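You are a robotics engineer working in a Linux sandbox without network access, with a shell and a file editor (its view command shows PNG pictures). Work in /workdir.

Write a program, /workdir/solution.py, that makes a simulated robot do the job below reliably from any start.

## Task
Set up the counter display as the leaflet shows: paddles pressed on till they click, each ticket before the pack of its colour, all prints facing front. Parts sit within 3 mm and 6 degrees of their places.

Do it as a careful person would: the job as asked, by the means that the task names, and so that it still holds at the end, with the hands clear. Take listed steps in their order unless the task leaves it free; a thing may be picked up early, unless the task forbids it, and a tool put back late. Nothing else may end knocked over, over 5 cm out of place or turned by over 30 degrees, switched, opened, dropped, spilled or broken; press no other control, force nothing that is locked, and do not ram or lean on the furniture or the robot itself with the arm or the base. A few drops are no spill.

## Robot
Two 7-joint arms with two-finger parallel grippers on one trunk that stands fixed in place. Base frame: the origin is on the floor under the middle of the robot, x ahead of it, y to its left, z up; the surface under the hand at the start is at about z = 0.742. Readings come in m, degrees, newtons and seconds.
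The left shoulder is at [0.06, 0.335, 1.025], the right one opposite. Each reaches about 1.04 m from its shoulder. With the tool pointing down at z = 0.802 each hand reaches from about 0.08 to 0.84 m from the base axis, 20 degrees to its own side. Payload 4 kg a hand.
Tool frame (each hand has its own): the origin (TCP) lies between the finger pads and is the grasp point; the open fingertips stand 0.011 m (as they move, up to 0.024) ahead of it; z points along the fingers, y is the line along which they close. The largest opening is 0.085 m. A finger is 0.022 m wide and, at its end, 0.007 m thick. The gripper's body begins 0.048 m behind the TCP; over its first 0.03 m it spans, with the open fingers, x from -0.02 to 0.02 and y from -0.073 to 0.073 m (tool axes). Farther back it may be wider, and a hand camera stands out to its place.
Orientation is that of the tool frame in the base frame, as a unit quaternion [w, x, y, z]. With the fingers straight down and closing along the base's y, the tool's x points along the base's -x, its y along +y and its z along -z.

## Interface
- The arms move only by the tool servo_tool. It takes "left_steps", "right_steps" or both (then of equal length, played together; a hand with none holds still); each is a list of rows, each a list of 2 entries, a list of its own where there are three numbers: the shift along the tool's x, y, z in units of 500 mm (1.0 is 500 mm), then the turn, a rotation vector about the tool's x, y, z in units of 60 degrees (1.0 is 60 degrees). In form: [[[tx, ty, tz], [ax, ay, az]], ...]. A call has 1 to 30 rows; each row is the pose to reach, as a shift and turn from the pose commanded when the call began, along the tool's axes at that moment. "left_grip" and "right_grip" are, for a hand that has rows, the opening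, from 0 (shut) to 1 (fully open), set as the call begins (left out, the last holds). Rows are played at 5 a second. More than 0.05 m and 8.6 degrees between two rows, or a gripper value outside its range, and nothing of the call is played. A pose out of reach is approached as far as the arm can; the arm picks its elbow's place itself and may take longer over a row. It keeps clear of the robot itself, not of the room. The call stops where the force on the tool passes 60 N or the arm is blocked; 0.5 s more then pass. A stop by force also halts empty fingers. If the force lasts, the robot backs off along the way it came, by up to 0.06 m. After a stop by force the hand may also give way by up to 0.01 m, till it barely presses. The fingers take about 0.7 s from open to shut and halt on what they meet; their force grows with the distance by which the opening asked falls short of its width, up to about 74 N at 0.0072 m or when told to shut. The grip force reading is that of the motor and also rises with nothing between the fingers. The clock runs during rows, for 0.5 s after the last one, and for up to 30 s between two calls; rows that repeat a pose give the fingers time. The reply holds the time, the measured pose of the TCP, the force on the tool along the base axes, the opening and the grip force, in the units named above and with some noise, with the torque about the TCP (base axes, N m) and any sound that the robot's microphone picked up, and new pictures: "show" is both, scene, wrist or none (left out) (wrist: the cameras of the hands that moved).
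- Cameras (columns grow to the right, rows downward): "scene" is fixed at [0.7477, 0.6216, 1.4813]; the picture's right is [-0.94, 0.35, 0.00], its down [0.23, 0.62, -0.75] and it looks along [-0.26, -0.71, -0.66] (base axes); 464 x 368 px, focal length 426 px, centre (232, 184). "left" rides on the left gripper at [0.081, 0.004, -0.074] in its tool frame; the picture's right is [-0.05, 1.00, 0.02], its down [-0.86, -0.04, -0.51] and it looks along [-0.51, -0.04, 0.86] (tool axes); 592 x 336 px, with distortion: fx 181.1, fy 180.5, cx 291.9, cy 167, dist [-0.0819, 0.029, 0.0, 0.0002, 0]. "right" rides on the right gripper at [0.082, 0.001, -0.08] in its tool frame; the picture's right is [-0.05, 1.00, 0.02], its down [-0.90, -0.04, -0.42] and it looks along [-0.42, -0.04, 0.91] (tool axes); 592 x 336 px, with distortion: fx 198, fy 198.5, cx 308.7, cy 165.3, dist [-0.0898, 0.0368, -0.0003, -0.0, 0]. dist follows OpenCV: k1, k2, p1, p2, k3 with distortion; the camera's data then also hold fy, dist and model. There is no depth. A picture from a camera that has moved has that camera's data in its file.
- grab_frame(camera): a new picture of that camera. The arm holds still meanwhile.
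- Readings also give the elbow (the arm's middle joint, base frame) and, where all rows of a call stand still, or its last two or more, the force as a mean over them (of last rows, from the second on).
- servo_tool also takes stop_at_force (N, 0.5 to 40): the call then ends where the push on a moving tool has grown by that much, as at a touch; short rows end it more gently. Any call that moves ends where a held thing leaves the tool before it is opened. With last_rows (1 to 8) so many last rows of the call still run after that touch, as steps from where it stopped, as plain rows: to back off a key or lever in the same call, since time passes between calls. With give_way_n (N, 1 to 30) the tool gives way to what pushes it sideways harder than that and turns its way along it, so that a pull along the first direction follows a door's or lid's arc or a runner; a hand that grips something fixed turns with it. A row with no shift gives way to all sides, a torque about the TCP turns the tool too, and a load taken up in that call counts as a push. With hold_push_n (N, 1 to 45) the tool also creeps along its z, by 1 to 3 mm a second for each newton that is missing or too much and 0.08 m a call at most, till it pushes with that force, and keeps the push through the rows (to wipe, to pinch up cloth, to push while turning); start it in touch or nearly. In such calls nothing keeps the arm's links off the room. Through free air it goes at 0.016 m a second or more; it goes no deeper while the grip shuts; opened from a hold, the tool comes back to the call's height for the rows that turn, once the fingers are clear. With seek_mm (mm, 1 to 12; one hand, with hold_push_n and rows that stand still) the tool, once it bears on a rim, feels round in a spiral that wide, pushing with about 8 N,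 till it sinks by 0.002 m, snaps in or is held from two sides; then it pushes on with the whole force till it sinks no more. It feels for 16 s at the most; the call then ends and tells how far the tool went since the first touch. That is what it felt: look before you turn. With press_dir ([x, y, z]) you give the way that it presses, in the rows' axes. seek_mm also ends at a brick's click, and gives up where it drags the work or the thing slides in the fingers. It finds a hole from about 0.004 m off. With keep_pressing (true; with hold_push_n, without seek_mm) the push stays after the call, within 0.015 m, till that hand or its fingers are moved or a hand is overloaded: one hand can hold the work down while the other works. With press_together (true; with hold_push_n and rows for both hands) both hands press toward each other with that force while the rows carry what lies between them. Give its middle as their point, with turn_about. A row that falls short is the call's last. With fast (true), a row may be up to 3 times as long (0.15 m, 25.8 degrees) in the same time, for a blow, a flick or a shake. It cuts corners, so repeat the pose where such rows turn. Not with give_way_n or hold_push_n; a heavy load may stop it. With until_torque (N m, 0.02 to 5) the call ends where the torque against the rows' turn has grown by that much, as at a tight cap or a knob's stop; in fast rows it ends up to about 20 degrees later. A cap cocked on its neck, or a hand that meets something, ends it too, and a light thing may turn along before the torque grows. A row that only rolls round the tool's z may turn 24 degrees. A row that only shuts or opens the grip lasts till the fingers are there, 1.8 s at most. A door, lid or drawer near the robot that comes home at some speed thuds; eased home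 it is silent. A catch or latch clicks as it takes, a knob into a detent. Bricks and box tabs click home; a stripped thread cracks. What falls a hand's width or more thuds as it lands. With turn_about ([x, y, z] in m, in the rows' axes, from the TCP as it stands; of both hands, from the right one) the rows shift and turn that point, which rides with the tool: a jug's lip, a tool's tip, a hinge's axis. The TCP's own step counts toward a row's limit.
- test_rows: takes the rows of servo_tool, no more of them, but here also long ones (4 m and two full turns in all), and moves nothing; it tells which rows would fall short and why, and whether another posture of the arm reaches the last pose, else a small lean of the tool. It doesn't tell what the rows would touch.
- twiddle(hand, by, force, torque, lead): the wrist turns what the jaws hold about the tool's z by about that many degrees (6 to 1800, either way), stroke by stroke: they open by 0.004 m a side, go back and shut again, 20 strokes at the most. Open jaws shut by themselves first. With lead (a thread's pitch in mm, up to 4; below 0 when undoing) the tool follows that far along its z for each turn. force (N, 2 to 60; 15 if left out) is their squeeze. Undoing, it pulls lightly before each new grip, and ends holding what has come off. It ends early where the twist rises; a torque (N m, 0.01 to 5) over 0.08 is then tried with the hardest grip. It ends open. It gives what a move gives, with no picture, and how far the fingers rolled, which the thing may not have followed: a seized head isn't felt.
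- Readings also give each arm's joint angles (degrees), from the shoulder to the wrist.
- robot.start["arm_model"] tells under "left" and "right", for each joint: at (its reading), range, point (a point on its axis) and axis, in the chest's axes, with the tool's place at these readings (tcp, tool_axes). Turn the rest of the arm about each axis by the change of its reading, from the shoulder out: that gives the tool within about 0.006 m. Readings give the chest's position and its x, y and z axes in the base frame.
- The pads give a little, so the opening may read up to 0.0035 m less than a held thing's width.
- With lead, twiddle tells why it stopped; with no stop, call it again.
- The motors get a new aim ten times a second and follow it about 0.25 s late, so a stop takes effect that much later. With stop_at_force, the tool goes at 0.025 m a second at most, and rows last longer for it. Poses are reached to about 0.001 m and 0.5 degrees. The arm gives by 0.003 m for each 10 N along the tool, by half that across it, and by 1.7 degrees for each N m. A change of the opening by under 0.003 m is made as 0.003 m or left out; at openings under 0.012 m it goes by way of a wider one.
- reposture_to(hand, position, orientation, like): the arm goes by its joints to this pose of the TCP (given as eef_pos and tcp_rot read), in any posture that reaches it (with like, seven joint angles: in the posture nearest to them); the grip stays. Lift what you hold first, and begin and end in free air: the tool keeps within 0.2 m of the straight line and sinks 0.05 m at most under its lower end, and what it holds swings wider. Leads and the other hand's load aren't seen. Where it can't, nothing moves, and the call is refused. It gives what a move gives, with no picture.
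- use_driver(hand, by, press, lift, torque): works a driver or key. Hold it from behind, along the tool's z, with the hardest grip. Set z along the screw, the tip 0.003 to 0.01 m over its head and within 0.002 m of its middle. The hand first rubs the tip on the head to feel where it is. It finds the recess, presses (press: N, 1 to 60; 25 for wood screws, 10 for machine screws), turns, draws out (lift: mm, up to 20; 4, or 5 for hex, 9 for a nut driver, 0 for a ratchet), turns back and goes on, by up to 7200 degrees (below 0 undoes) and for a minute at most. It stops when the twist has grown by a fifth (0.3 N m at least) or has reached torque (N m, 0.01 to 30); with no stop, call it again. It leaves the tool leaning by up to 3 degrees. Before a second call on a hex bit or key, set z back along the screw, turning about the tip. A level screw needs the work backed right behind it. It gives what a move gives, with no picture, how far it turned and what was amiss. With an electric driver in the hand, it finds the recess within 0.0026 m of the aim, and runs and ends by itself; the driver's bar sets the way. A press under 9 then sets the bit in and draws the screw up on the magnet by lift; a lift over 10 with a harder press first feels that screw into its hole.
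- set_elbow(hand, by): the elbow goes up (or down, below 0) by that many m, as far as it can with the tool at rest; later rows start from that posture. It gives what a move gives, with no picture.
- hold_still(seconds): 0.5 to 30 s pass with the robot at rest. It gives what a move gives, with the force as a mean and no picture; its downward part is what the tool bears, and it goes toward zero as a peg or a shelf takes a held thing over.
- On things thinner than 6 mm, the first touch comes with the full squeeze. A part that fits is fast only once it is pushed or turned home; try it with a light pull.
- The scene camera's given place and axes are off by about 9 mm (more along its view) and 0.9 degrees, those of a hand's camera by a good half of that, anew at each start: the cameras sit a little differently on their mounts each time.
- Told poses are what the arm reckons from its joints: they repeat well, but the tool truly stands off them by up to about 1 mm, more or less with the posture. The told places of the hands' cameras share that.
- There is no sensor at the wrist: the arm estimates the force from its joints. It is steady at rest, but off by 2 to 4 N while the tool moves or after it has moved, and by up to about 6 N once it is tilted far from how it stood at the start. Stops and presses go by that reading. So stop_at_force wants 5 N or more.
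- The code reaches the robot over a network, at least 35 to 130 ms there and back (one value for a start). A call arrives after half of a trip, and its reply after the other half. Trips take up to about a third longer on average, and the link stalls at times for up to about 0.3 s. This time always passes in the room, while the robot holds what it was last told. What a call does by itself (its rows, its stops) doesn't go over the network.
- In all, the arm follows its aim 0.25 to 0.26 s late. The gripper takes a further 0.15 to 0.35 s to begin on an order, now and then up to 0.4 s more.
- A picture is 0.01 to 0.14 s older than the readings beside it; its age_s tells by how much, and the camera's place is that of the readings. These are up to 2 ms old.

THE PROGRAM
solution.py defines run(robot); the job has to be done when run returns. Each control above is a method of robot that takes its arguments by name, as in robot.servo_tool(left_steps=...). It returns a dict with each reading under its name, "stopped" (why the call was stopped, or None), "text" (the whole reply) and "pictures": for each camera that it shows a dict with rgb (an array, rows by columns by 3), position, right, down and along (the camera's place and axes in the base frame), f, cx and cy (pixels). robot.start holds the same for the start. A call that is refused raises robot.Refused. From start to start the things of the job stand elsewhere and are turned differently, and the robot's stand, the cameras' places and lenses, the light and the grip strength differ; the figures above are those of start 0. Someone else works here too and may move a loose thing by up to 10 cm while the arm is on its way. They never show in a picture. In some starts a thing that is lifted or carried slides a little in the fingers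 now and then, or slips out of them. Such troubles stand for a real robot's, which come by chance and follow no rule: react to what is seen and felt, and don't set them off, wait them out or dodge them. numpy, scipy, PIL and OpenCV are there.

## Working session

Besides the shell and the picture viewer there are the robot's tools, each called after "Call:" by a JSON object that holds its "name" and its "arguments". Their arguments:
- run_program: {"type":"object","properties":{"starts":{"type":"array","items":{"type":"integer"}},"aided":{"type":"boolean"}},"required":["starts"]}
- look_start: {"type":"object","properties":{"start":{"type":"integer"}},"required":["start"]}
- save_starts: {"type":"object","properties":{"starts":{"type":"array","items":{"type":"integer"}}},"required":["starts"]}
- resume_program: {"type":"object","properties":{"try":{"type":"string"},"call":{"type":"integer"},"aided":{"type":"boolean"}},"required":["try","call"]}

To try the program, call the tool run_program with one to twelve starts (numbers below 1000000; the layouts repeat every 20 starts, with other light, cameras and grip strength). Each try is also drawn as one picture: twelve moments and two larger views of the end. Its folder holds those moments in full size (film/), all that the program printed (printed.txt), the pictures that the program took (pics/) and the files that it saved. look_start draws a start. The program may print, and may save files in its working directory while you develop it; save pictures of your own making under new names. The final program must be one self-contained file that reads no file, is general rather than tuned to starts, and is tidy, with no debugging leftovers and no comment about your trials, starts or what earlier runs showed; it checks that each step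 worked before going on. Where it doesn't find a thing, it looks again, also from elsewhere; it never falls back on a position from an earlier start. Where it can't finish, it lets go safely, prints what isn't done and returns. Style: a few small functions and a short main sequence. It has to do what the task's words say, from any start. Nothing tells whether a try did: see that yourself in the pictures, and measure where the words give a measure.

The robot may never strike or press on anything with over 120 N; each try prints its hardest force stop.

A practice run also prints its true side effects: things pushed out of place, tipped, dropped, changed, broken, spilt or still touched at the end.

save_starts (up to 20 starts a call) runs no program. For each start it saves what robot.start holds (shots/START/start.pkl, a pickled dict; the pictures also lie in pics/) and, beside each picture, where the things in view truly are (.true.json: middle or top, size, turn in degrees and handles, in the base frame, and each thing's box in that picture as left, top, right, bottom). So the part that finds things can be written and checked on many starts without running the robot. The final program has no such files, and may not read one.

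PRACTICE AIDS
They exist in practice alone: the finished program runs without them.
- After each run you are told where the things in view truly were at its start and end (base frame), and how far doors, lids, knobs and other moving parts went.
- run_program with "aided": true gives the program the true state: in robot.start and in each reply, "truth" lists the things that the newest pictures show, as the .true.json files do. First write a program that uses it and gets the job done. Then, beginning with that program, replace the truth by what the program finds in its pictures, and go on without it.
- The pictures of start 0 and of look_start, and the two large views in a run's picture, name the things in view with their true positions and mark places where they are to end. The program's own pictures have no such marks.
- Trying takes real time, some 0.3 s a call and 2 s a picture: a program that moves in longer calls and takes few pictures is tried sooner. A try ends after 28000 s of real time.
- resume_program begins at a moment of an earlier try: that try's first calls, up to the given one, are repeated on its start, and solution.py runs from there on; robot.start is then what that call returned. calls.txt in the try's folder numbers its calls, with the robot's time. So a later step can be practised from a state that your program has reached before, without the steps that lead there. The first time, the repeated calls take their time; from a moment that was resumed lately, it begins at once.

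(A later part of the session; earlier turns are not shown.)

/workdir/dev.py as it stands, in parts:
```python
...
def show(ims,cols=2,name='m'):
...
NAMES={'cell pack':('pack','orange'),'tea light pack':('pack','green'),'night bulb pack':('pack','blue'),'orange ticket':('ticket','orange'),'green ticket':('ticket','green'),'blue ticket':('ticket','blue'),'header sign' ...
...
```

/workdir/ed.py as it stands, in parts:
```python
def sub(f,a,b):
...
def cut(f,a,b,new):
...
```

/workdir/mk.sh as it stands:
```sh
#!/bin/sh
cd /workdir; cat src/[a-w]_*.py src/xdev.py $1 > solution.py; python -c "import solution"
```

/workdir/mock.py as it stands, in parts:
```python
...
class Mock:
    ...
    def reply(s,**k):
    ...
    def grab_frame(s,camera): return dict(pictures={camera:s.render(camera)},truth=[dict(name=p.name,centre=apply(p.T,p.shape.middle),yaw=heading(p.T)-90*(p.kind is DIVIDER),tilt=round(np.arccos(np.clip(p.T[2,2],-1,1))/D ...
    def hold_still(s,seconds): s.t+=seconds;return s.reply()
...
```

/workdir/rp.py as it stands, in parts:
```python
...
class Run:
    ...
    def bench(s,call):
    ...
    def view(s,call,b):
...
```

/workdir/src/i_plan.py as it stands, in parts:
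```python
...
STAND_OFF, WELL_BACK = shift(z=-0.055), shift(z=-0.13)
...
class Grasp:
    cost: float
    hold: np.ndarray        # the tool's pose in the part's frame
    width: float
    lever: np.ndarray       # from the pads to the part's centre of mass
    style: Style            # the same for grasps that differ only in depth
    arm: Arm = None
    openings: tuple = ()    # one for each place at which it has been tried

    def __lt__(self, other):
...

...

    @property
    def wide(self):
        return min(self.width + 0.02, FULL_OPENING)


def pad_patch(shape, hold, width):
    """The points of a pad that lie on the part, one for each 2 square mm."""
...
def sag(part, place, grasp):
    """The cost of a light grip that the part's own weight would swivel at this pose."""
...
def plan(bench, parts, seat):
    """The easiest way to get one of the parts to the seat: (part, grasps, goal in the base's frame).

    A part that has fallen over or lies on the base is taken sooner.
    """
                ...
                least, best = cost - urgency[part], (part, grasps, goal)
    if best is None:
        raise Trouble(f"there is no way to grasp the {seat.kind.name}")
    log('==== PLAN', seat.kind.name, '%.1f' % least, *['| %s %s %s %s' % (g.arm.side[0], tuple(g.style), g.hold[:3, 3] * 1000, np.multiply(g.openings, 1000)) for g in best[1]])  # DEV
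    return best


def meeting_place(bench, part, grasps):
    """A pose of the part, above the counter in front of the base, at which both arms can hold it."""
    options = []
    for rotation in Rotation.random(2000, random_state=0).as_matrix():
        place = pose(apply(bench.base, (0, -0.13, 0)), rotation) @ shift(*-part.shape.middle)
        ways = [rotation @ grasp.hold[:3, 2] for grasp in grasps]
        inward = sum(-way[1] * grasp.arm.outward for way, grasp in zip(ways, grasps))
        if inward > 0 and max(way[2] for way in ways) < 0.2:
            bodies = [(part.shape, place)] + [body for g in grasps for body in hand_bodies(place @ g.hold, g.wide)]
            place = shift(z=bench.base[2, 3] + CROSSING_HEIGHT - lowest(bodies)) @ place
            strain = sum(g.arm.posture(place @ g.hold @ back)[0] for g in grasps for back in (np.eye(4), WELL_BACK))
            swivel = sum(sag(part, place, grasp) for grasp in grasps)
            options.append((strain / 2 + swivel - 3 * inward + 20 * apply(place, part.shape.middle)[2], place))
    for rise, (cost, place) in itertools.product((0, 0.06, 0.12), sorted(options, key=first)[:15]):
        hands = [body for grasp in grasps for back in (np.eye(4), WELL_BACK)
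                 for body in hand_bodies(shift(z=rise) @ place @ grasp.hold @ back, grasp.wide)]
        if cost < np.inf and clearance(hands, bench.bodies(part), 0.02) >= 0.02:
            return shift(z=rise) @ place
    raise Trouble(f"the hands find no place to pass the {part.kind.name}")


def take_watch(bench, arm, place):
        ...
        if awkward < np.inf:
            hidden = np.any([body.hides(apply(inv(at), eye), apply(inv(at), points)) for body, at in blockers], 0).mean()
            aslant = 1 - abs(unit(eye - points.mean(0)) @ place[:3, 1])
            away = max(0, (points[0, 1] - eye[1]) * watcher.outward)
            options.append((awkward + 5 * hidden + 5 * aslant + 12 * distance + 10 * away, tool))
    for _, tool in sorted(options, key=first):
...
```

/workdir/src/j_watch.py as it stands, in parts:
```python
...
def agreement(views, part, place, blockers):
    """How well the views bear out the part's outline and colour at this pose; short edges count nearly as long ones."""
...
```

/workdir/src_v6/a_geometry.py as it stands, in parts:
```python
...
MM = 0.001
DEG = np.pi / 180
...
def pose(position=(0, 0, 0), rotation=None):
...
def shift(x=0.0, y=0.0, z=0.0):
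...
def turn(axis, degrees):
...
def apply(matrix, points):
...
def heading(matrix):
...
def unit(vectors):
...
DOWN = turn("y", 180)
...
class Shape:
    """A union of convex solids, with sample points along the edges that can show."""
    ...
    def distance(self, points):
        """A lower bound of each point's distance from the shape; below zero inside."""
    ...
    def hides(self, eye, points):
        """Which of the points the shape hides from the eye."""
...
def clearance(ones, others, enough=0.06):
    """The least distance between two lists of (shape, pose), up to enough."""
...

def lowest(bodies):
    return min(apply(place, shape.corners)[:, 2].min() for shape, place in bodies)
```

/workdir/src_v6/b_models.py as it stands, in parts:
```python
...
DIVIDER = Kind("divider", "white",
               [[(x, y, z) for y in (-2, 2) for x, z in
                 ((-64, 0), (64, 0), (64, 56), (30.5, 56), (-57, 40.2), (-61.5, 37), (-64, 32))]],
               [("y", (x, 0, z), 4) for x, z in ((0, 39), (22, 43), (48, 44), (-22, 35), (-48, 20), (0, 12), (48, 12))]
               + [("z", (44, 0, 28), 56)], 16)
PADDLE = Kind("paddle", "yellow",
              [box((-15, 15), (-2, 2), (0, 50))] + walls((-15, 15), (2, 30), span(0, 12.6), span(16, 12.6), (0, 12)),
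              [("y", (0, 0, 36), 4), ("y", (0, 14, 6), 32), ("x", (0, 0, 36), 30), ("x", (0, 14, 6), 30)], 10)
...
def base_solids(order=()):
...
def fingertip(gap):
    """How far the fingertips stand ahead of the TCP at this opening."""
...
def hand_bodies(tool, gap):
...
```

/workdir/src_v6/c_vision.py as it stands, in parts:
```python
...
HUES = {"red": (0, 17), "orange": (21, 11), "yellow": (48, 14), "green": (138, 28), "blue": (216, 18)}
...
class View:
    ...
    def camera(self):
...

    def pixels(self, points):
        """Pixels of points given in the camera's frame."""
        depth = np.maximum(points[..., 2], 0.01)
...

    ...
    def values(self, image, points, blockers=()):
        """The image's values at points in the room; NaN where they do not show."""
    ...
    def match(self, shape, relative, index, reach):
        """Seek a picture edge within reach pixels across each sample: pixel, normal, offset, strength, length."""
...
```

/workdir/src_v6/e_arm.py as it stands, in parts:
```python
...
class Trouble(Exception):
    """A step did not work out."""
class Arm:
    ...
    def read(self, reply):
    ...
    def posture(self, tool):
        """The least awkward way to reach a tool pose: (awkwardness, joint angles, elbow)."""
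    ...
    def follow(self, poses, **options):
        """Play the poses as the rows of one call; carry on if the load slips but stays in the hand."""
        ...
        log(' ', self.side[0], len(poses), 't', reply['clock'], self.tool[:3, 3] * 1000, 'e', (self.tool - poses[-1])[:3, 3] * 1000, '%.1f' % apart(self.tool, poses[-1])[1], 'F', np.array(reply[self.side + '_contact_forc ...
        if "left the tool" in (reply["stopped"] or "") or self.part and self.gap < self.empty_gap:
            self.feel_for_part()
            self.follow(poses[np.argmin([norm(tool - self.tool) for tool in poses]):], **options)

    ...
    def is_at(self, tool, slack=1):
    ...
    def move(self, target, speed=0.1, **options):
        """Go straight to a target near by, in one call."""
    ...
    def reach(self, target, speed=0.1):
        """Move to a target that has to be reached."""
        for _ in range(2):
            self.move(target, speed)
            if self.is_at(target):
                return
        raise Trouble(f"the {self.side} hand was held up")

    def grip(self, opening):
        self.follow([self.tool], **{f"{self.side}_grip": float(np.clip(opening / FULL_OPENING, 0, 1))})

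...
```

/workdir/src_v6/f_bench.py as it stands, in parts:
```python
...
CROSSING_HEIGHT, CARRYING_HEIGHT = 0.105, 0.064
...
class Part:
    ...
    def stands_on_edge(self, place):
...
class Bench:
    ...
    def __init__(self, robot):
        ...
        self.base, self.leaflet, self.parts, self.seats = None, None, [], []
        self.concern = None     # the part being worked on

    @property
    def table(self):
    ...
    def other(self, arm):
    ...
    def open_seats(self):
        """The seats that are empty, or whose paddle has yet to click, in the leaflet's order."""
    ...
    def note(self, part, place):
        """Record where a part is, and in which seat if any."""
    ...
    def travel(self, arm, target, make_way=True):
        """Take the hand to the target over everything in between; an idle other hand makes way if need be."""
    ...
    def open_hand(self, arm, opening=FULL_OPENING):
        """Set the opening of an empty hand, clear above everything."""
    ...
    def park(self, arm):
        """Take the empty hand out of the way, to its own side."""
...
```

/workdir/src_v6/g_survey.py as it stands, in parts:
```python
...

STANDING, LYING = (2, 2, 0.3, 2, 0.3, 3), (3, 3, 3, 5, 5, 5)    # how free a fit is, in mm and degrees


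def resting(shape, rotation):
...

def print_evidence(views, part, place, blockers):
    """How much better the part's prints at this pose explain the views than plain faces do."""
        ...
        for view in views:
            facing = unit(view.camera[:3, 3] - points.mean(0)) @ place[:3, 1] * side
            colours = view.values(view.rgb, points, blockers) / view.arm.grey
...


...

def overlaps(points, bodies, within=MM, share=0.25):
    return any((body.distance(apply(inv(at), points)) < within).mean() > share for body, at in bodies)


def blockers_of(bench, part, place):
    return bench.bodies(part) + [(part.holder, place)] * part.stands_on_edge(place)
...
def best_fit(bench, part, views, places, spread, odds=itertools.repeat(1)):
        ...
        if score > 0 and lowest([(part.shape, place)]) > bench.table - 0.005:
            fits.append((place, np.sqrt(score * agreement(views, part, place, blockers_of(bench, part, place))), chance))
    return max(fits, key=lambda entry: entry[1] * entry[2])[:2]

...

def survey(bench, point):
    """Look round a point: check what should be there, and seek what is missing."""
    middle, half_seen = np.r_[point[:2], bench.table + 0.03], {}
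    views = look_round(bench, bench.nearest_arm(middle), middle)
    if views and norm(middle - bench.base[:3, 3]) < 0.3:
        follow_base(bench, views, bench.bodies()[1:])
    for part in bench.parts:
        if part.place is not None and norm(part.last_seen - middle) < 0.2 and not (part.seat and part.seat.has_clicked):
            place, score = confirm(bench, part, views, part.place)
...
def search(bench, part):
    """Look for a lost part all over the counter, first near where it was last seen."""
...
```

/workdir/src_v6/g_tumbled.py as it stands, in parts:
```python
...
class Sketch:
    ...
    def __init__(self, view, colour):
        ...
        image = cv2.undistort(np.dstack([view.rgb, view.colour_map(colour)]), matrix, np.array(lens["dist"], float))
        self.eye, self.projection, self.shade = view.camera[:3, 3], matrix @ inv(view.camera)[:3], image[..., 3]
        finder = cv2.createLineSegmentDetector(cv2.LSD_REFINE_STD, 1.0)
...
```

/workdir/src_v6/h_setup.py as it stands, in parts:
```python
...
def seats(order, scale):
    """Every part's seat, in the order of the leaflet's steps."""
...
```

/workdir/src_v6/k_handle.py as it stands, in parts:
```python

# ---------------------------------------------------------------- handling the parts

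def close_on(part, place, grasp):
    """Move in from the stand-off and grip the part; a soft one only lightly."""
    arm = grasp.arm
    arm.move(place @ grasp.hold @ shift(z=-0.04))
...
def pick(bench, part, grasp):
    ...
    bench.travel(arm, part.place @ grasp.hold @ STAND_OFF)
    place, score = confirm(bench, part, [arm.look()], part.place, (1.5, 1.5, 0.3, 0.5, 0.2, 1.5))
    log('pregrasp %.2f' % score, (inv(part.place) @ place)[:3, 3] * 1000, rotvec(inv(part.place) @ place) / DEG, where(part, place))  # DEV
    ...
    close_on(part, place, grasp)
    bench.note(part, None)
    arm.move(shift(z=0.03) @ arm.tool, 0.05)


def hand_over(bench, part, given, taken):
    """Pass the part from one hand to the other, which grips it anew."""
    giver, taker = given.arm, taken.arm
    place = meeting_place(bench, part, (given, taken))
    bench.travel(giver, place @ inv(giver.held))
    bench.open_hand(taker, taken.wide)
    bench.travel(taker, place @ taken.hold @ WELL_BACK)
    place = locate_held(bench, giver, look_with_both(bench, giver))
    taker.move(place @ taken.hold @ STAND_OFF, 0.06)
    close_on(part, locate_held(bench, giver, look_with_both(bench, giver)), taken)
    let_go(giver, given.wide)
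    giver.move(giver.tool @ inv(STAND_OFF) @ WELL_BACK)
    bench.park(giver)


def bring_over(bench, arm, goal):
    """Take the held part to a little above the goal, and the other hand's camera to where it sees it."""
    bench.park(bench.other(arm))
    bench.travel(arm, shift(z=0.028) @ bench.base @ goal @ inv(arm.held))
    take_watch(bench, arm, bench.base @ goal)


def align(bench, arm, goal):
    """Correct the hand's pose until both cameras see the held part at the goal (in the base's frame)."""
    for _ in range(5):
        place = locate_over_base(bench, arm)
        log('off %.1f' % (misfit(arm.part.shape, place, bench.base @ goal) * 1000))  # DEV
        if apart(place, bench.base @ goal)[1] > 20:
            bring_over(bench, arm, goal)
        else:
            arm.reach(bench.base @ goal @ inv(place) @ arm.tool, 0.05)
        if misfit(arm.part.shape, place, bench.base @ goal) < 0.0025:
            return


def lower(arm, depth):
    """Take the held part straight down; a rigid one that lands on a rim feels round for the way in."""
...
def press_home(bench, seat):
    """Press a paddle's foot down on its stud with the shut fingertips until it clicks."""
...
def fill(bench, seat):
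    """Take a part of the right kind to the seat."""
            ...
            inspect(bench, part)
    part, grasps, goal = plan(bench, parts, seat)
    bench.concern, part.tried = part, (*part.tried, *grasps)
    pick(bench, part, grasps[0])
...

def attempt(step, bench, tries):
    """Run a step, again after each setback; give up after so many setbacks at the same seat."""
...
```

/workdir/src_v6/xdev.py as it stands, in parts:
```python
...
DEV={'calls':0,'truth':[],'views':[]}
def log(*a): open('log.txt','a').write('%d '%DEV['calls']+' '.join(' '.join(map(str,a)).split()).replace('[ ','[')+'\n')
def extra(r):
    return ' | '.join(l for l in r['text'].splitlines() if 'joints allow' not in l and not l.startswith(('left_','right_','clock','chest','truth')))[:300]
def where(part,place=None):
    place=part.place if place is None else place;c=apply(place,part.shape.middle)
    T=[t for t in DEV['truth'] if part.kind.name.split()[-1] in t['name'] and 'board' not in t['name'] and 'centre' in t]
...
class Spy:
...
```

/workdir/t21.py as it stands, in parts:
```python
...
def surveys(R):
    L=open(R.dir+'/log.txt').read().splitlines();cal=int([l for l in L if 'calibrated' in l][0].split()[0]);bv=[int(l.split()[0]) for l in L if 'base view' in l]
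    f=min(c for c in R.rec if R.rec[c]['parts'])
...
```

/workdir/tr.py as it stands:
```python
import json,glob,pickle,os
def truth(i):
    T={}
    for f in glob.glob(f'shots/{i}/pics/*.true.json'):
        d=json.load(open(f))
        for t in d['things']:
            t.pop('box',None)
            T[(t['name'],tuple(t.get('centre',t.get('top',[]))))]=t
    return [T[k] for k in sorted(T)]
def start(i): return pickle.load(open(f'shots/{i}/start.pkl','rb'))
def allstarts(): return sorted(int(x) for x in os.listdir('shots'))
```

```bash
cd /workdir && python - <<'E'
import pickle,glob,numpy as np
np.set_printoptions(precision=2,suppress=True,linewidth=160)
D=sum([pickle.load(open(f,'rb')) for f in glob.glob('/tmp/feat_*.pkl')],[])
for d in D:
    if d[3]=='ghost' and d[5][2]>.1: print(d[0],d[1],d[4],'%.2f'%np.sqrt(d[5][0]*d[5][1]),np.array(d[5][2:]))
E
grep -h "found \(div\|fence\)" runs/01[67]_*/log.txt | awk '{print $3,$4}' | sort -k2 -n | head -8 | tr '\n' ';'; echo; for f in runs/01[67]_*; do grep -H "\(standing\|lying\) \(div\|fence\)" $f/log.txt | awk '$4<0.7 {print $1,$2,$3,$4}'; done | sed 's#runs/##; s#/log.txt##' | tr '\n' ';'
```

```text
017_start127 300 orange ticket 0.19 [0.38 0.  ]
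017_start114 343 orange ticket 0.39 [0.46 0.1 ]
017_start114 641 orange ticket 0.18 [ 0.14 -0.  ]
017_start114 641 green ticket 0.46 [ 0.41 -0.  ]
017_start114 657 orange ticket 0.33 [0.24 0.04]
017_start114 657 paddle 0.14 [0.1  0.01]
017_start114 673 orange ticket 0.39 [0.42 0.26]
017_start114 673 paddle 0.18 [ 0.15 -0.  ]
017_start115 299 orange ticket 0.42 [0.32 0.25]
017_start117 510 orange ticket 0.42 [ 0.64 -0.  ]
016_start102 209 orange ticket 0.44 [0.52 0.17]
017_start118 351 orange ticket 0.32 [0.3  0.02]
017_start118 380 orange ticket 0.35 [0.3  0.01]
017_start112 534 orange ticket 0.32 [0.27 0.  ]
017_start112 534 blue ticket 0.30 [0.15 0.05]
017_start112 534 paddle 0.17 [0.29 0.  ]
016_start108 258 orange ticket 0.36 [0.53 0.16]
016_start107 597 orange ticket 0.53 [0.86 0.41]
divider 0.45;divider 0.50;divider 0.50;fence 0.71;divider 0.76;fence 0.76;divider 0.79;fence 0.79;
017_start114:641 standing divider 0.42;017_start114:641 lying divider 0.50;017_start114:641 standing divider 0.38;017_start114:641 lying divider 0.47;017_start114:641 standing divider 0.38;017_start114:641 lying divider 0.47;017_start114:657 standing fence 0.00;017_start114:657 lying fence 0.47;017_start114:657 standing divider 0.00;017_start114:657 lying divider 0.44;017_start114:657 standing divider 0.00;017_start114:657 lying divider 0.44;017_start114:673 standing fence 0.00;017_start114:673 lying fence 0.34;017_start114:673 standing divider 0.00;017_start114:673 lying divider 0.43;017_start114:673 standing divider 0.00;017_start114:673 lying divider 0.43;017_start114:692 standing fence 0.39;017_start114:692 standing divider 0.37;017_start114:692 lying divider 0.45;017_start114:692 standing divider 0.37;017_start114:692 lying divider 0.50;017_start114:708 standing divider 0.00;017_start114:708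 lying divider 0.35;017_start129:145 standing divider 0.37;
```

```bash
cd /workdir && cat > /tmp/e2.py <<'E'
from ed import *
sub('a_geometry.py','''def lowest(bodies):''','''def hidden(bodies, eye, points):
    """Which of the points the bodies (shape, pose) hide from the eye."""
    return np.any([shape.hides(apply(inv(at), eye), apply(inv(at), points)) for shape, at in bodies], axis=0)


def overlaps(points, bodies, within=MM, share=0.25):
    return any((shape.distance(apply(inv(at), points)) < within).mean() > share for shape, at in bodies)


def lowest(bodies):''')
f='g_survey.py'
cut(f,'def overlaps(','def blockers_of','')
sub(f,'''def print_evidence(''','''def stands_out(bench, views, part, place):
    """How much of the part shows its colour at this pose, where neither its surroundings nor a like part do."""
    def coloured(points, known):
        shades = [view.shades(points, part.kind.colour, blockers_of(bench, part, place))
                  * ~hidden(known, view.eye, 3 * points - 2 * view.eye) for view in views]
        return np.nansum(shades) / (np.isfinite(shades).sum() + 3)

    shape = part.shape
    alike = [(other.shape, other.place) for other in bench.parts
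             if other is not part and other.place is not None and other.kind.colour == part.kind.colour]
    around = apply(place, shape.points + 4 * MM * (shape.one + shape.two))[::3]
    return coloured(apply(place, shape.filling), alike) - 2 * coloured(around, alike + [(shape, place)])


def print_evidence(''')
sub(f,'''            fits.append((place, np.sqrt(score * agreement(views, part, place, blockers_of(bench, part, place))), chance))
''','''            score = np.sqrt(score * agreement(views, part, place, blockers_of(bench, part, place)))
            contrast = stands_out(bench, views, part, place) if part.kind.colour in HUES else 0.25
            fits.append((place, score * np.clip(0.5 + 1.6 * contrast, 0.5, 1.15), chance))
''')
sub('c_vision.py','''    def pixels(self, points):
        """Pixels of points given in the camera's frame."""''','''    @property
    def eye(self):
        return self.camera[:3, 3]

    def pixels(self, points):
        """Pixels of points given in the camera's frame."""''')
sub(f,"unit(view.camera[:3, 3] - points.mean(0))","unit(view.eye - points.mean(0))")
sub('g_tumbled.py',"= view.camera[:3, 3], matrix","= view.eye, matrix")
f='i_plan.py'
sub(f,'''            hidden = np.any([body.hides(apply(inv(at), eye), apply(inv(at), points)) for body, at in blockers], 0).mean()
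''','')
sub(f,"awkward + 5 * hidden + 5 * aslant + 12 * distance + 10 * away","awkward + 5 * (hidden(blockers, eye, points).mean() + aslant) + 12 * distance + 10 * away")
E
PYTHONPATH=/workdir python /tmp/e2.py; cat > t22.py <<'E'
"""re-run identify on the later surveys of unaided runs and compare with what was found then"""
from t21 import *
LOG=[];dev.log=lambda *a:LOG.append(a)
for name in sys.argv[1:]:
    R=Run(name);L=open(R.dir+'/log.txt').read().splitlines()
    for cs,nx,init in list(surveys(R))[2:8]+[([549,552,555,558,561],0,0)]*(name=='017_start113'):
        b=R.bench(cs[-1]);V=[R.view(c,b) for c in cs];mid=np.r_[np.mean([apply(v.camera,(0,-.046,.31))[:2] for v in V],0),b.table+.03]
        for p in b.parts: p.searches=1
        dev.look_round=lambda *a:V;dev.where=lambda p,P=None:str((apply(p.place if P is None else P,p.shape.middle)*1000).round().astype(int));LOG.clear();survey(b,mid)
        print(name[9:],cs[-1],'was',[re.sub(r'\.\d(?=[ \]])| sure| at','',l.split('found ')[1]).split(']')[0] for l in L if l.startswith(f'{cs[-1]} found')],'now',[' '.join(a[1:]).replace(' sure','') for a in LOG if 'found' in a[0]],flush=True)
E
export OMP_NUM_THREADS=1; time (python t22.py $(ls runs | grep ^016_) > /tmp/a.txt & python t22.py $(ls runs | grep ^017_ | grep -v 114) >/tmp/b.txt; wait); cat /tmp/a.txt /tmp/b.txt | tr -d "'[]"
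```

```text
100 235 was paddle 0.80 True 653 62 772 now paddle 0.94 True 653  63 773
102 209 was divider 0.96 True 604 341 768 now divider 0.86 True 605 341 769
105 440 was green pack 0.83 False 458 19. 770.  now green pack 0.96 False 459  19 770
105 516 was green pack 0.88 True 388 12 763 now green pack 1.01 True 388  12 763
105 574 was green pack 0.89 True 452 56 768 now green pack 1.02 True 453  57 768
107 597 was orange ticket 0.82 True 631. -282 772 now orange ticket 0.94 True  631 -282  772
108 258 was paddle 0.82 True 501 20 782 now paddle 0.98 True 502  21 783
109 478 was orange ticket 0.79 False 314 -487 750 now orange ticket 0.91 False  315 -487  751
109 557 was orange ticket 0.78 True 341 -45 765 now orange ticket 0.88 True 342 -46 765
109 593 was orange ticket 0.78 True 341 -45 765.  now orange ticket 0.88 True 341 -46 765
109 689 was blue ticket 0.82 False 369 -301 773 now blue ticket 0.95 False  369 -302  774
112 534 was green ticket 0.66 True 498 -326 768 now green ticket 0.76 True  499 -326  768
113 561 was green ticket 0.56 True 557 -11 805 now 
115 299 was paddle 0.78 True 575 111 762 now paddle 0.92 True 575 111 762
117 510 was orange ticket 0.81 True 466 -299 778.  now orange ticket 0.93 True  467 -299  778
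118 351 was paddle 0.80 True 451 142 766 now paddle 0.97 True 452 143 766
118 380 was paddle 0.81 True 495. 141 758.  now paddle 0.95 True 495 142 758
127 268 was  now 
127 284 was  now 
127 300 was  now 
127 318 was paddle 0.57 True 647. 144 772 now 
127 343 was  now 
127 359 was  now 
real	1m18.094s
user	2m25.770s
sys	0m0.972s
```

```bash
cd /workdir && grep -H "passed its limit" runs/01[4567]_*/log.txt | sed 's#runs/##; s#/log.txt##' | awk '{print $1,$2,$3}' | tr '\n' ';'; echo; python - <<'E'
import glob,re,numpy as np
for f in sorted(glob.glob('/workdir/runs/01[67]_*/log.txt')):
    if '114' in f: continue
    for l in open(f):
        m=re.match(r'(\d+) ([lr]) (\d+) t \S+ \[[^\]]*\] e \[([^\]]*)\] (\S+) F \[([^\]]*)\] gap (\S+)',l)
        if not m: continue
        e=np.array(m[4].split(),float);F=np.array(m[6].split(),float)
        if (np.linalg.norm(F)>14 and float(m[7])>1) or (m[3] not in('1','20') and 'stopped' not in l and float(m[7])>1 and (np.linalg.norm(e)>4 or float(m[5])>2)): print(f.split('/')[3][9:],m[1],m[2],m[3],'e%.1f'%np.linalg.norm(e),m[5],'F%.0f'%np.linalg.norm(F),'g',m[7],end=' | ')
E
```

```text
015_start1:540 r 3;015_start3:605 r 3;015_start3:622 r 3;015_start3:639 r 3;015_start3:656 r 3;015_start3:673 r 3;015_start3:690 r 3;015_start3:707 r 3;015_start3:724 r 3;015_start3:741 r 3;015_start3:758 r 3;015_start3:775 r 3;015_start3:792 r 3;017_start114:607 l 2;
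101 232 r 3 e4.8 0.3 F7 g 3.6 | 101 236 r 6 e5.0 0.7 F2 g 12.8 | 101 382 l 3 e9.2 1.8 F9 g 4.4 | 101 385 l 5 e5.2 0.8 F1 g 3.6 | 102 603 r 3 e11.1 1.3 F7 g 2.8 | 103 107 l 3 e11.8 0.7 F11 g 3.6 | 103 111 l 6 e6.7 1.0 F1 g 12.8 | 103 263 r 6 e4.8 0.8 F2 g 12.8 | 105 174 l 3 e11.4 0.4 F9 g 4.2 | 105 482 r 12 e132.0 26.9 F4 g 84.7 | 105 487 l 4 e4.0 1.1 F2 g 37.6 | 105 541 r 6 e4.1 0.8 F2 g 85.0 | 105 546 l 7 e27.7 8.6 F1 g 37.6 | 105 547 l 6 e102.1 0.3 F2 g 37.6 | 105 686 r 3 e7.2 0.4 F10 g 2.7 | 105 690 r 6 e5.6 0.0 F5 g 12.2 | 106 172 l 3 e12.1 0.2 F5 g 3.9 | 106 259 r 3 e4.4 0.9 F9 g 3.6 | 106 263 r 6 e4.9 1.1 F1 g 12.7 | 106 347 l 3 e4.3 1.2 F7 g 3.6 | 107 162 l 3 e11.4 0.3 F8 g 3.5 | 107 166 l 6 e5.6 0.3 F2 g 12.8 | 107 419 l 16 e3.3 8.7 F2 g 85.0 | 107 534 r 11 e4.3 0.6 F1 g 64.8 | 107 726 r 3 e21.4 1.1 F10 g 6.7 | 107 730 r 6 e8.9 1.2 F1 g 16.0 | 108 83 r 12 e230.3 16.1 F2 g 23.5 | 108 84 r 4 e38.8 0.5 F1 g 23.5 | 108 97 l 19 e4.4 0.7 F4 g 85.0 | 108 170 l 4 e5.8 0.3 F6 g 4.1 | 108 173 l 3 e6.2 0.6 F2 g 4.1 | 108 228 r 6 e33.9 6.0 F1 g 23.5 | 108 229 r 6 e90.5 0.4 F2 g 23.5 | 108 419 l 3 e8.1 1.1 F4 g 4.3 | 109 327 r 12 e4.1 0.5 F2 g 84.8 | 109 502 r 1 e7.1 1.3 F16 g 42.8 | 109 503 r 5 e7.1 1.5 F1 g 42.8 | 109 527 r 15 e31.2 15.5 F1 g 85.0 | 109 562 l 4 e90.0 30.3 F3 g 23.6 | 109 725 r 14 e60.1 16.1 F1 g 85.0 | 111 168 l 3 e11.3 0.4 F7 g 3.6 | 111 172 l 6 e5.5 0.4 F1 g 12.7 | 111 200 l 3 e11.4 0.8 F11 g 3.6 | 111 204 l 6 e6.3 0.8 F2 g 12.7 | 111 236 l 6 e5.9 1.1 F1 g 12.7 | 111 343 l 14 e4.7 0.2 F1 g 85.0 | 112 279 l 6 e5.5 1.1 F2 g 12.9 | 113 201 r 16 e4.0 0.4 F1 g 85.0 | 115 253 r 6 e4.3 1.1 F2 g 12.9 | 115 303 r 19 e4.5 0.4 F1 g 23.7 | 116 303 r 3 e4.9 1.0 F9 g 3.8 | 116 307 r 6 e4.4 0.4 F2 g 12.8 | 117 8 l 8 e44.5 19.2 F2 g 85.0 | 117 9 l 3 e29.0 0.6 F1 g 85.0 |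 118 251 r 3 e4.3 1.5 F11 g 3.9 | 118 255 r 6 e4.3 1.7 F2 g 12.9 | 118 426 l 3 e4.3 1.1 F9 g 3.9 | 118 430 l 6 e4.1 0.9 F3 g 12.9 | 119 233 r 3 e4.5 1.4 F9 g 3.7 | 119 237 r 6 e4.1 1.5 F1 g 12.7 | 119 550 r 3 e10.9 0.5 F8 g 2.8 | 127 129 r 3 e12.4 1.0 F7 g 3.6 | 127 133 r 6 e6.4 0.7 F1 g 13.0 | 130 256 l 17 e4.4 0.7 F1 g 49.7 | 130 323 l 19 e4.1 0.4 F1 g 12.9 | 
```

```bash
cd /workdir && python - <<'E'
from dev import *
for n in range(20):
    T=truth(n);b=[t for t in T if t['name']=='display base']
    if not b: continue
    c=np.array(b[0]['centre'])
    print(n,(c[:2]*100).round().astype(int),'%.0f'%b[0]['yaw'],'; '.join('%s %s h%.0f'%(t['name'][:9],((t['centre']-c)[:2]*100).round().astype(int),200*(t['centre'][2]-c[2]+.018)) for t in T if t['name'] not in NAMES and 'centre' in t and t['name'] not in('display base',)))
E
```

```text
6 [58  6] -79 
```

```bash
cd /workdir && python - <<'E'
from dev import *
print({t['name'] for n in range(20) for t in truth(n)}-set(NAMES))
for n in range(20):
    T=truth(n)
    print(n,'; '.join('%s %s'%(t['name'][:9],(np.array(t['centre'])*100-(0,0,74)).round().astype(int)) for t in T if t['name'] not in NAMES and 'centre' in t))
E
ls runs/017_start118/film
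```

```text
{'display base', 'goods board', 'divider board'}
0 divider b [61 13  1]
1 divider b [58 15  1]
2 divider b [65 24  0]
3 goods boa [ 58 -39   1]
4 divider b [55 34  0]
5 divider b [54 23  0]
6 display b [58  6  1]
7 divider b [66 29  1]
8 goods boa [ 51 -52   3]
9 divider b [52 24  1]
10 goods boa [ 66 -45   1]
11 goods boa [ 56 -46   2]
12 divider b [53 37  1]
13 divider b [54 28  2]
14 goods boa [ 44 -54   2]
15 divider b [60 21  0]
16 goods boa [ 60 -32   2]
17 divider b [54 32  2]
18 divider b [56 19  0]
19 goods boa [ 42 -52   2]
00_0s.png
01_41s.png
02_81s.png
03_138s.png
04_227s.png
05_314s.png
06_438s.png
07_605s.png
08_790s.png
09_973s.png
10_1142s.png
11_1292s.png
```

```bash
cd /workdir && python - <<'E'
from rp import *
ims=[cv2.resize(cv2.imread(glob.glob(f'shots/{n}/pics/*scene.png')[0]),None,fx=.68,fy=.68,interpolation=cv2.INTER_AREA)[:215] for n in range(20)]
show(ims,5)
for d in sorted(glob.glob('runs/01[67]_*')):
    R=Run(d[5:]);r=R.rec[min(c for c in R.rec if R.rec[c]['parts'])];B=r['base'];o=[]
    for s in(0,1):
        P=np.array([p[1][:2,3] for p in r['parts'] if (p[0] in('divider','paddle','fence'))!=s]);o.append((((P.max(0)+P.min(0))/2-B[:2,3])*100).round().astype(int))
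    print(d[-3:],(B[:2,3]*100).round().astype(int),'%.0f'%heading(B),*o,end=' | ')
E
```

```text
100 [ 56 -15] -110 [ 4 29] [ -8 -30] | 101 [ 59 -16] -76 [ 0 28] [ -4 -32] | 102 [62 -6] -109 [ 1 31] [ -5 -30] | 103 [65 -7] -117 [ 1 31] [ -8 -32] | 104 [61  4] -77 [-6 30] [  5 -31] | 105 [52 -7] -152 [ 2 30] [ -8 -32] | 106 [58  5] -79 [-5 31] [  6 -31] | 107 [68 -1] -67 [-1 29] [  5 -35] | 108 [ 53 -21] -85 [ 2 32] [ -2 -31] | 109 [49 -7] -98 [ 2 32] [ -8 -31] | 110 [ 68 -12] -78 [ 2 27] [ -3 -32] | 111 [ 57 -13] -145 [ 0 32] [ -1 -33] | 112 [58  7] -96 [-4 29] [  2 -31] | 113 [61 -1] -77 [-6 27] [  6 -31] | 114 [ 47 -24] -104 [ 2 31] [ -4 -30] | 115 [62 -9] -63 [-2 29] [  4 -33] | 116 [51 -1] -74 [-6 28] [  7 -30] | 117 [57  1] -81 [-2 32] [  1 -31] | 118 [ 51 -10] -98 [ 5 30] [ -8 -30] | 119 [ 49 -23] -118 [ 6 32] [ -9 -27] | 125 [52 -7] -152 [ 2 30] [ -8 -32] | 127 [68 -1] -67 [-1 29] [  5 -35] | 129 [49 -7] -98 [ 2 32] [ -8 -31] | 130 [ 68 -12] -78 [ 2 27] [ -3 -32] | 
```

View /workdir/pics/m.png

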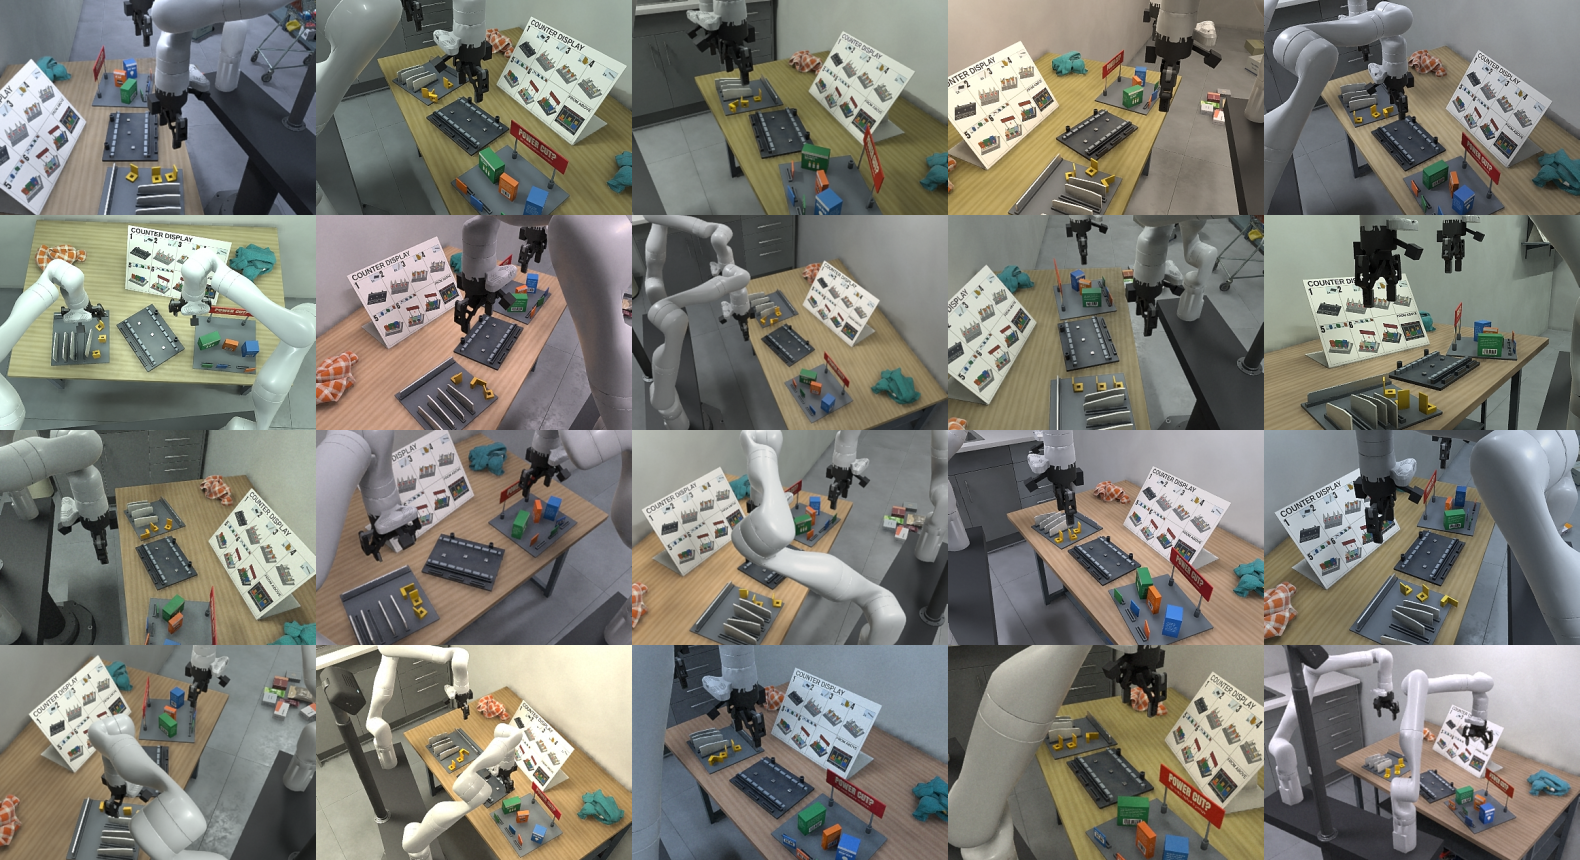

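```bash
cd /workdir && cat > /tmp/e3.py <<'E'
from ed import *
f='e_arm.py'
sub(f,'''        if "left the tool" in (reply["stopped"] or "") or self.part and self.gap < self.empty_gap:
''','''        stopped = reply["stopped"] or ""
        if "its limit" in stopped or "blocked" in stopped or not options and norm(reply[f"{self.side}_contact_force"]) > 25:
            raise Trouble(f"the {self.side} hand has run into something")
        if "left the tool" in stopped or self.part and self.gap < self.empty_gap:
''')
cut(f,"        for _ in range(2):\n            self.move(target, speed)","    def grip(",'''        self.move(target, speed)
        if not self.is_at(target, slack=1.5):
            raise Trouble(f"the {self.side} hand was held up")

''')
f='i_plan.py'
cut(f,"def meeting_place(","    raise Trouble(f\"the hands find",'''def meeting_place(bench, part, grasps):
    """A pose of the part at which both arms can hold it, low down and well back from the counter's edge."""
    options = []
    for rotation, aside in zip(Rotation.random(8000, random_state=0).as_matrix(), itertools.cycle((-0.2, 0, 0.2, 0.28))):
        ways = [rotation @ grasp.hold[:3, 2] for grasp in grasps]
        inward = sum(-way[1] * grasp.arm.outward for way, grasp in zip(ways, grasps))
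        if inward > 0 and max(way[2] for way in ways) < 0.2:
            place = pose(bench.base[:3, 3] + (0.03, aside, 0), rotation) @ shift(*-part.shape.middle)
            bodies = [(part.shape, place)] + [body for g in grasps for body in hand_bodies(place @ g.hold, g.wide)]
            place = shift(z=bench.base[2, 3] + CARRYING_HEIGHT - lowest(bodies)) @ place
            strain = sum(g.arm.posture(place @ g.hold @ back)[0] for g in grasps for back in (np.eye(4), WELL_BACK))
            swivel, middle = sum(sag(part, place, grasp) for grasp in grasps), apply(place, part.shape.middle)
            cost = strain / 2 + swivel - 3 * inward + 20 * middle[2] + 4 * norm(middle - part.last_seen) + (aside == 0)
            options += [(cost + 20 * rise, shift(z=rise) @ place) for rise in (0, 0.03, 0.07, 0.12, 0.18) if cost < np.inf]
    for _, place in sorted(options, key=first):
        hands = [body for grasp in grasps for back in (np.eye(4), WELL_BACK)
                 for body in hand_bodies(place @ grasp.hold @ back, grasp.wide)]
        if clearance(hands + [(part.shape, place)], bench.bodies(part), 0.02) >= 0.02:
            log('meet %.1f' % _, (apply(place, part.shape.middle) - bench.base[:3, 3]) * 1000)  # DEV
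            return place
''')
sub(f,'''    """The easiest way to get one of the parts to the seat: (part, grasps, goal in the base's frame).
''','''    """The easiest way to get one of the parts to the seat: (part, grasps, goal in the base's frame), or None.
''')
sub(f,'''    if best is None:
        raise Trouble(f"there is no way to grasp the {seat.kind.name}")
    log(''','''    if best: log(''')
sub('f_bench.py','''        self.concern = None     # the part being worked on
''','''        self.concern = None     # the part being worked on
        self.shoves = []        # where the hand has begun to push a part
''')
f='k_handle.py'
sub(f,"(1.5, 1.5, 0.3, 0.5, 0.2, 1.5))","(1.5, 1.5, 0.3, 0.5, 0.2, 0.4))")
sub(f,'''    bench.note(part, None)
    arm.move(shift(z=0.03) @ arm.tool, 0.05)
''','''    bench.note(part, None)
    if part.stands_on_edge(place):
        work_loose(arm, part.shape.size[0])
    else:
        arm.move(shift(z=0.03) @ arm.tool, 0.05)


def work_loose(arm, length):
    """Lift a plate, turning it a little to and fro as it leaves its slot, so that it does not jam there."""
    foot = shift(*(arm.tool @ arm.held)[:3, 3])
    steps = zip((4, 8, 11, 12, 12, 13, 13, 14, 22, 30, 30), (0, 0, 0, 0.5, 1, 0, -1, -0.5, 0, 0, 0))
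    arm.follow([shift(z=rise * MM) @ foot @ turn("z", sway * 0.15 / length) @ inv(foot) @ arm.tool for rise, sway in steps])


def shoves(bench, part):
    """The ways to push a part along one of its axes with the shut fingertips: (cost, arm, start, end)."""
    bodies, middle, points = bench.bodies(part), part.last_seen, apply(part.place, part.shape.points[::4])
    tip = shift(*middle[:2], max(points[:, 2].min(), middle[2] - 0.008))
    for axis in [axis * sign for axis in part.place[:3, :3].T for sign in (1, -1) if abs(axis[2]) < 0.75]:
        way = np.r_[unit(axis[:2]), 0]
        room = np.mean([np.min([shape.distance(apply(inv(at), points + way * step)) for shape, at in bodies], 0).clip(max=0.02)
                        for step in (0.005, 0.01, 0.02, SHOVE)])
        for arm, flip, aside in itertools.product(bench.arms, (0, 180), (0, -0.006, 0.006)):
            frame = tip @ turn("z", np.arctan2(way[1], way[0]) / DEG)
            start = frame @ shift(y=aside) @ turn("z", flip) @ DOWN @ shift(z=-fingertip(0))
            while clearance(hand_bodies(start, 0), [(part.shape, part.place)], 0.004) < 0.004:
                start = shift(*-0.003 * way) @ start
            end = shift(*SHOVE * way) @ start
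            free = [clearance(hand_bodies(tool, 0), bodies, 0.004) for tool in (shift(z=0.003) @ start, end)]
            if free[0] > MM and all(norm(start - earlier) > 0.015 for earlier in bench.shoves):
                yield arm.posture(start)[0] + arm.posture(end)[0] - 2000 * room - 500 * free[1] - way[0], arm, start, end


def shove(bench, parts):
    """Push one of the parts, which the fingers cannot get round, a little way to where it has more room."""
    options = [(cost - 10 * (part.searches > 1), part, *push) for part in parts for cost, *push in shoves(bench, part)]
    if options:
        _, bench.concern, arm, start, end = min(options, key=first)
        log('SHOVE %.1f' % _, len(options), start[:3, 3] * 1000, end[:3, 3] * 1000)  # DEV
        bench.shoves.append(start)
        bench.park(bench.other(arm))
        bench.open_hand(arm, 0)
        bench.travel(arm, start @ STAND_OFF)
        arm.move(start, 0.02, stop_at_force=6)
        arm.move(shift(z=MM) @ end @ inv(start) @ arm.tool, 0.02, stop_at_force=7)
        arm.move(shift(*0.05 * (start - end)[:3, 3]) @ arm.tool @ STAND_OFF, 0.06)
''')
sub(f,'''# ---------------------------------------------------------------- handling the parts
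''','''# ---------------------------------------------------------------- handling the parts

SHOVE = 0.05

''')
sub(f,'''    part, grasps, goal = plan(bench, parts, seat)
''','''    way = plan(bench, parts, seat)
    if way is None:
        shove(bench, parts)
        raise Trouble(f"there is no room to grasp the {seat.kind.name}")
    part, grasps, goal = way
''')
cut(f,'''        for part in bench.parts:
            if part.place is None:''','''def attempt''','''        seat, lost = bench.open_seats()[0], [part for part in bench.parts if part.place is None]
        if lost:
            search(bench, lost[0])
        elif any(part.seat is seat for part in bench.parts):
            press_home(bench, seat)
        else:
            fill(bench, seat)


''')
sub('g_survey.py','''        survey(bench, point)
        if part.place is not None:
            return
''','''        if part.searches < MOST_SEARCHES:
            survey(bench, point)
        if part.place is not None:
            return
''')
sub('g_survey.py','''# how free a fit is, in mm and degrees
''','''# how free a fit is, in mm and degrees
MOST_SEARCHES = 30
''')
E
PYTHONPATH=/workdir python /tmp/e3.py; python - <<'E'
import dev
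from rp import *
dev.where=lambda p,P=None:str((apply(p.place if P is None else P,p.shape.middle)*1000).round().astype(int))+' t%.0f'%(np.arccos((p.place if P is None else P)[2,2].clip(-1,1))/DEG);dev.log=print
R=Run('017_start129');b=R.bench(145);V=[R.view(c,b) for c in R.rec if 128<c<=145];dev.look_round=lambda *a:V
for p in b.parts: p.searches=1
survey(b,np.array([.49,.28]))
t=time.time()
for p in b.parts:
    if p.kind is DIVIDER and not p.seat:
        for c,a,s,e in sorted(shoves(b,p),key=first)[:4]: print(p.last_seen*1000,p.searches,'%.1f'%c,a.side,s[:3,3]*1000,e[:3,3]*1000)
print(time.time()-t)
E
```

```text
   confirm divider False 0.21 [493 278 779] t0
   confirm divider False 0.93 [507 289 779] t1
   confirm paddle False 0.85 [516 162 776] t0
   confirm paddle False 0.81 [458 203 776] t0
   confirm paddle False 0.78 [395 199 776] t0
   confirm fence False 0.95 [608 196 769] t4
   standing divider 0.79 [495 282 778] t2
   lying divider 0.80 [494 280 778] t7
   found divider 0.79 sure True [495 282 778] t2
   standing divider 0.34 [599 191 771] t0
   lying divider 0.78 [481 270 775] t37
   found divider 0.78 sure True [481 270 775] t37
[494.74 281.69 778.35] 2 -19.6 left [558.14 241.18 794.57] [514.   264.66 794.57]
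[494.74 281.69 778.35] 2 -19.1 left [558.14 241.18 794.57] [514.   264.66 794.57]
[494.74 281.69 778.35] 2 -18.9 left [560.96 246.48 794.57] [516.81 269.95 794.57]
[494.74 281.69 778.35] 2 -18.5 left [560.96 246.48 794.57] [516.81 269.95 794.57]
[480.94 269.87 775.13] 2 -30.2 left [547.69 235.14 791.35] [501.63 254.61 791.35]
[480.94 269.87 775.13] 2 -29.6 left [547.69 235.14 791.35] [501.63 254.61 791.35]
[480.94 269.87 775.13] 2 -27.2 left [409.53 293.55 791.35] [455.58 274.08 791.35]
[480.94 269.87 775.13] 2 -26.8 left [409.53 293.55 791.35] [455.58 274.08 791.35]
[506.86 289.19 778.91] 1 -26.2 left [443.63 329.97 795.13] [487.68 306.31 795.13]
[506.86 289.19 778.91] 1 -26.0 left [443.63 329.97 795.13] [487.68 306.31 795.13]
[506.86 289.19 778.91] 1 -23.0 left [575.77 258.99 795.13] [531.72 282.65 795.13]
[506.86 289.19 778.91] 1 -22.6 left [575.77 258.99 795.13] [531.72 282.65 795.13]
0.8448519706726074
```

```bash
cd /workdir && cat > mkres.py <<'E'
"""python mkres.py RUN_startN call -> /tmp/res.py : dev prefix that restores the bench for resume_program (state of the first picture after the call)"""
from rp import *
import base64,zlib
R=Run(sys.argv[1]);c=min(k for k in R.rec if k>int(sys.argv[2]));r={k:v for k,v in R.rec[c].items() if k not in('truth','lens')}
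st=pickle.load(open('/workdir/shots/0/start.pkl','rb'));r['start']={k:st[k] for k in('arm_model','chest position')}
open('/tmp/res.py','w').write('''
import base64,zlib
REC=pickle.loads(zlib.decompress(base64.b64decode(%r)))
def get_ready(b):
    r=REC;b.base,b.scale,b.leaflet=r['base'],r['scale'],r['leaflet'];order=('orange','green','blue');b.base_shape=Shape(base_solids(order),b.scale)
    b.seats=seats(order,b.scale);kinds={x.kind.name:x.kind for x in b.seats};shapes={k:Shape(k.solids,b.scale) for k in kinds.values()}
    for name,place,seat,last in r['parts']:
        k=kinds[name];p=Part(k,shapes[k],-1 if k.prints else 1);b.note(p,place);p.last_seen=last;p.front_known=True;p.searches=1;b.parts.append(p)
        if p.seat and k is PADDLE: p.seat.has_clicked=True
        if place is None: b.concern=p
    for a in b.arms: a.__dict__.update({k:r['arms'][a.side][k] for k in('mount','mount_error','grey')})
_run=run
def run(robot):
    s=Spy(robot);s.start={**REC['start'],**robot.start,**robot.hold_still(seconds=.5)};s.start['pictures']={k:robot.grab_frame(camera=k)['pictures'][k] for k in('left','right')}
    class W:
        start=s.start;Refused=robot.Refused
        def __getattr__(w,n): return getattr(robot,n)
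    _run(W())
'''%base64.b64encode(zlib.compress(pickle.dumps(r))))
E
export OMP_NUM_THREADS=1; ./mk.sh && (python mock.py 7 > /tmp/a.txt 2>&1 & python mock.py 14 'green ticket:90:0:20:150:-60:-11.5' > /tmp/b.txt 2>&1; wait); tail -n 6 /tmp/a.txt /tmp/b.txt | cut -c1-600; grep -h "meet\|MOCKHIT" /tmp/mock7/log.txt /tmp/mock14/log.txt | uniq | head -20; sed -n 126,132p runs/017_start129/calls.txt | cut -c1-100
```

```text
==> /tmp/a.txt <==
The display is set up.
sim 858 s, cpu 176 s hits 12
blue tick [ 80 -92  -1] 0; cell pack [-80 -37  -1] -0; divider [112   5  -1] 90; divider [48  5 -1] 90; divider [-48   5  -1] 90; divider [-112    5   -1] 90; front fen [  0 -66  -1] 0; green tic [  0 -92  -1] 0; header si [ 0 87 -1] 0; night bul [ 80 -23  -1] 0; orange ti [-80 -92  -1] 0; paddle [80  4 -1] 0; paddle [ 0 -4 -1] -0; paddle [-80 -24  -1] -0; tea light [  0 -27  -1] -0

==> /tmp/b.txt <==
Setback: the left hand has no free way
Setback: there is no room to grasp the green ticket
Setback: there is no room to grasp the green ticket
Not done: green ticket, blue ticket, sign
sim 890 s, cpu 200 s hits 16
blue tick [291 -41  -3] -170; cell pack [-80 -37  -1] 0; divider [-112    5   -1] 90; divider [-48   5  -1] 90; divider [48  5 -1] 90; divider [112   5  -1] 90; front fen [  0 -65  -1] 0; green tic [148 -41 -10] 20; header si [292 148  -3] 6; night bul [ 80 -23  -1] -0; orange ti [-80 -92  -1] -0; paddle [80  4 -1] -0; paddle [-80 -24  -1] -0; paddle [ 0 -4 -1] 0; tea light [  0 -27  -1] 0
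265 meet 13.2 [30. 200. 87.7]
610 MOCKHIT right base -3.4
610 MOCKHIT right base -5.0
221 meet 13.5 [30. 280. 94.6]
561 MOCKHIT right green ticket -2.0
561 MOCKHIT right green ticket -3.5
561 MOCKHIT right night bulb pack -1.5
561 MOCKHIT right night bulb pack -4.1
593 MOCKHIT right green ticket -1.9
593 MOCKHIT right green ticket -3.6
593 MOCKHIT right night bulb pack -1.7
593 MOCKHIT right night bulb pack -4.1
126 256.0 s servo_tool
127 258.1 s hold_still
128 260.1 s servo_tool
129 261.2 s servo_tool
130 263.0 s servo_tool
131 267.5 s servo_tool
132 268.5 s servo_tool
```

```bash
cd /workdir && awk '$1>=440' /tmp/mock14/log.txt | grep -E "PLAN|TROUBLE|SHOVE|found|meet" | cut -c1-200; head -3 /tmp/b.txt
```

```text
453 ==== PLAN blue pack 1.3 | r ('y', (0, 0, 71), 0, 180) [-0. 0. 80.4] [66.4 66.4]
483 ==== PLAN orange ticket 4.2 | r ('y', (0, 0, 35), 0, 0) [-0. 0. 56.7] [23.1 12.1]
515 ==== PLAN green ticket 5.3 | r ('y', (0, 0, 35), -15, 0) [-5.9 0. 55.9] [23.1 12.1]
531 TROUBLE the green ticket is not in the hand
550 found green ticket 1.08 sure False TRUE-this [0. -0.1 0.7] yaw 0 tilt 90/89
556 SHOVE -18.3 14 [360.8 -423.3 769.8] [352.2 -374.1 769.8]
563 TROUBLE there is no room to grasp the green ticket
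589 SHOVE -18.5 12 [360.8 -423.5 769.7] [352.2 -374.2 769.7]
595 TROUBLE there is no room to grasp the green ticket
620 SHOVE inf 6 [321.6 -390.8 769.7] [370.8 -382.2 769.7]
623 TROUBLE the left hand has no free way
646 TROUBLE there is no room to grasp the green ticket
652 TROUBLE there is no room to grasp the green ticket
Setback: the green ticket is not in the hand
Setback: there is no room to grasp the green ticket
Setback: there is no room to grasp the green ticket
```

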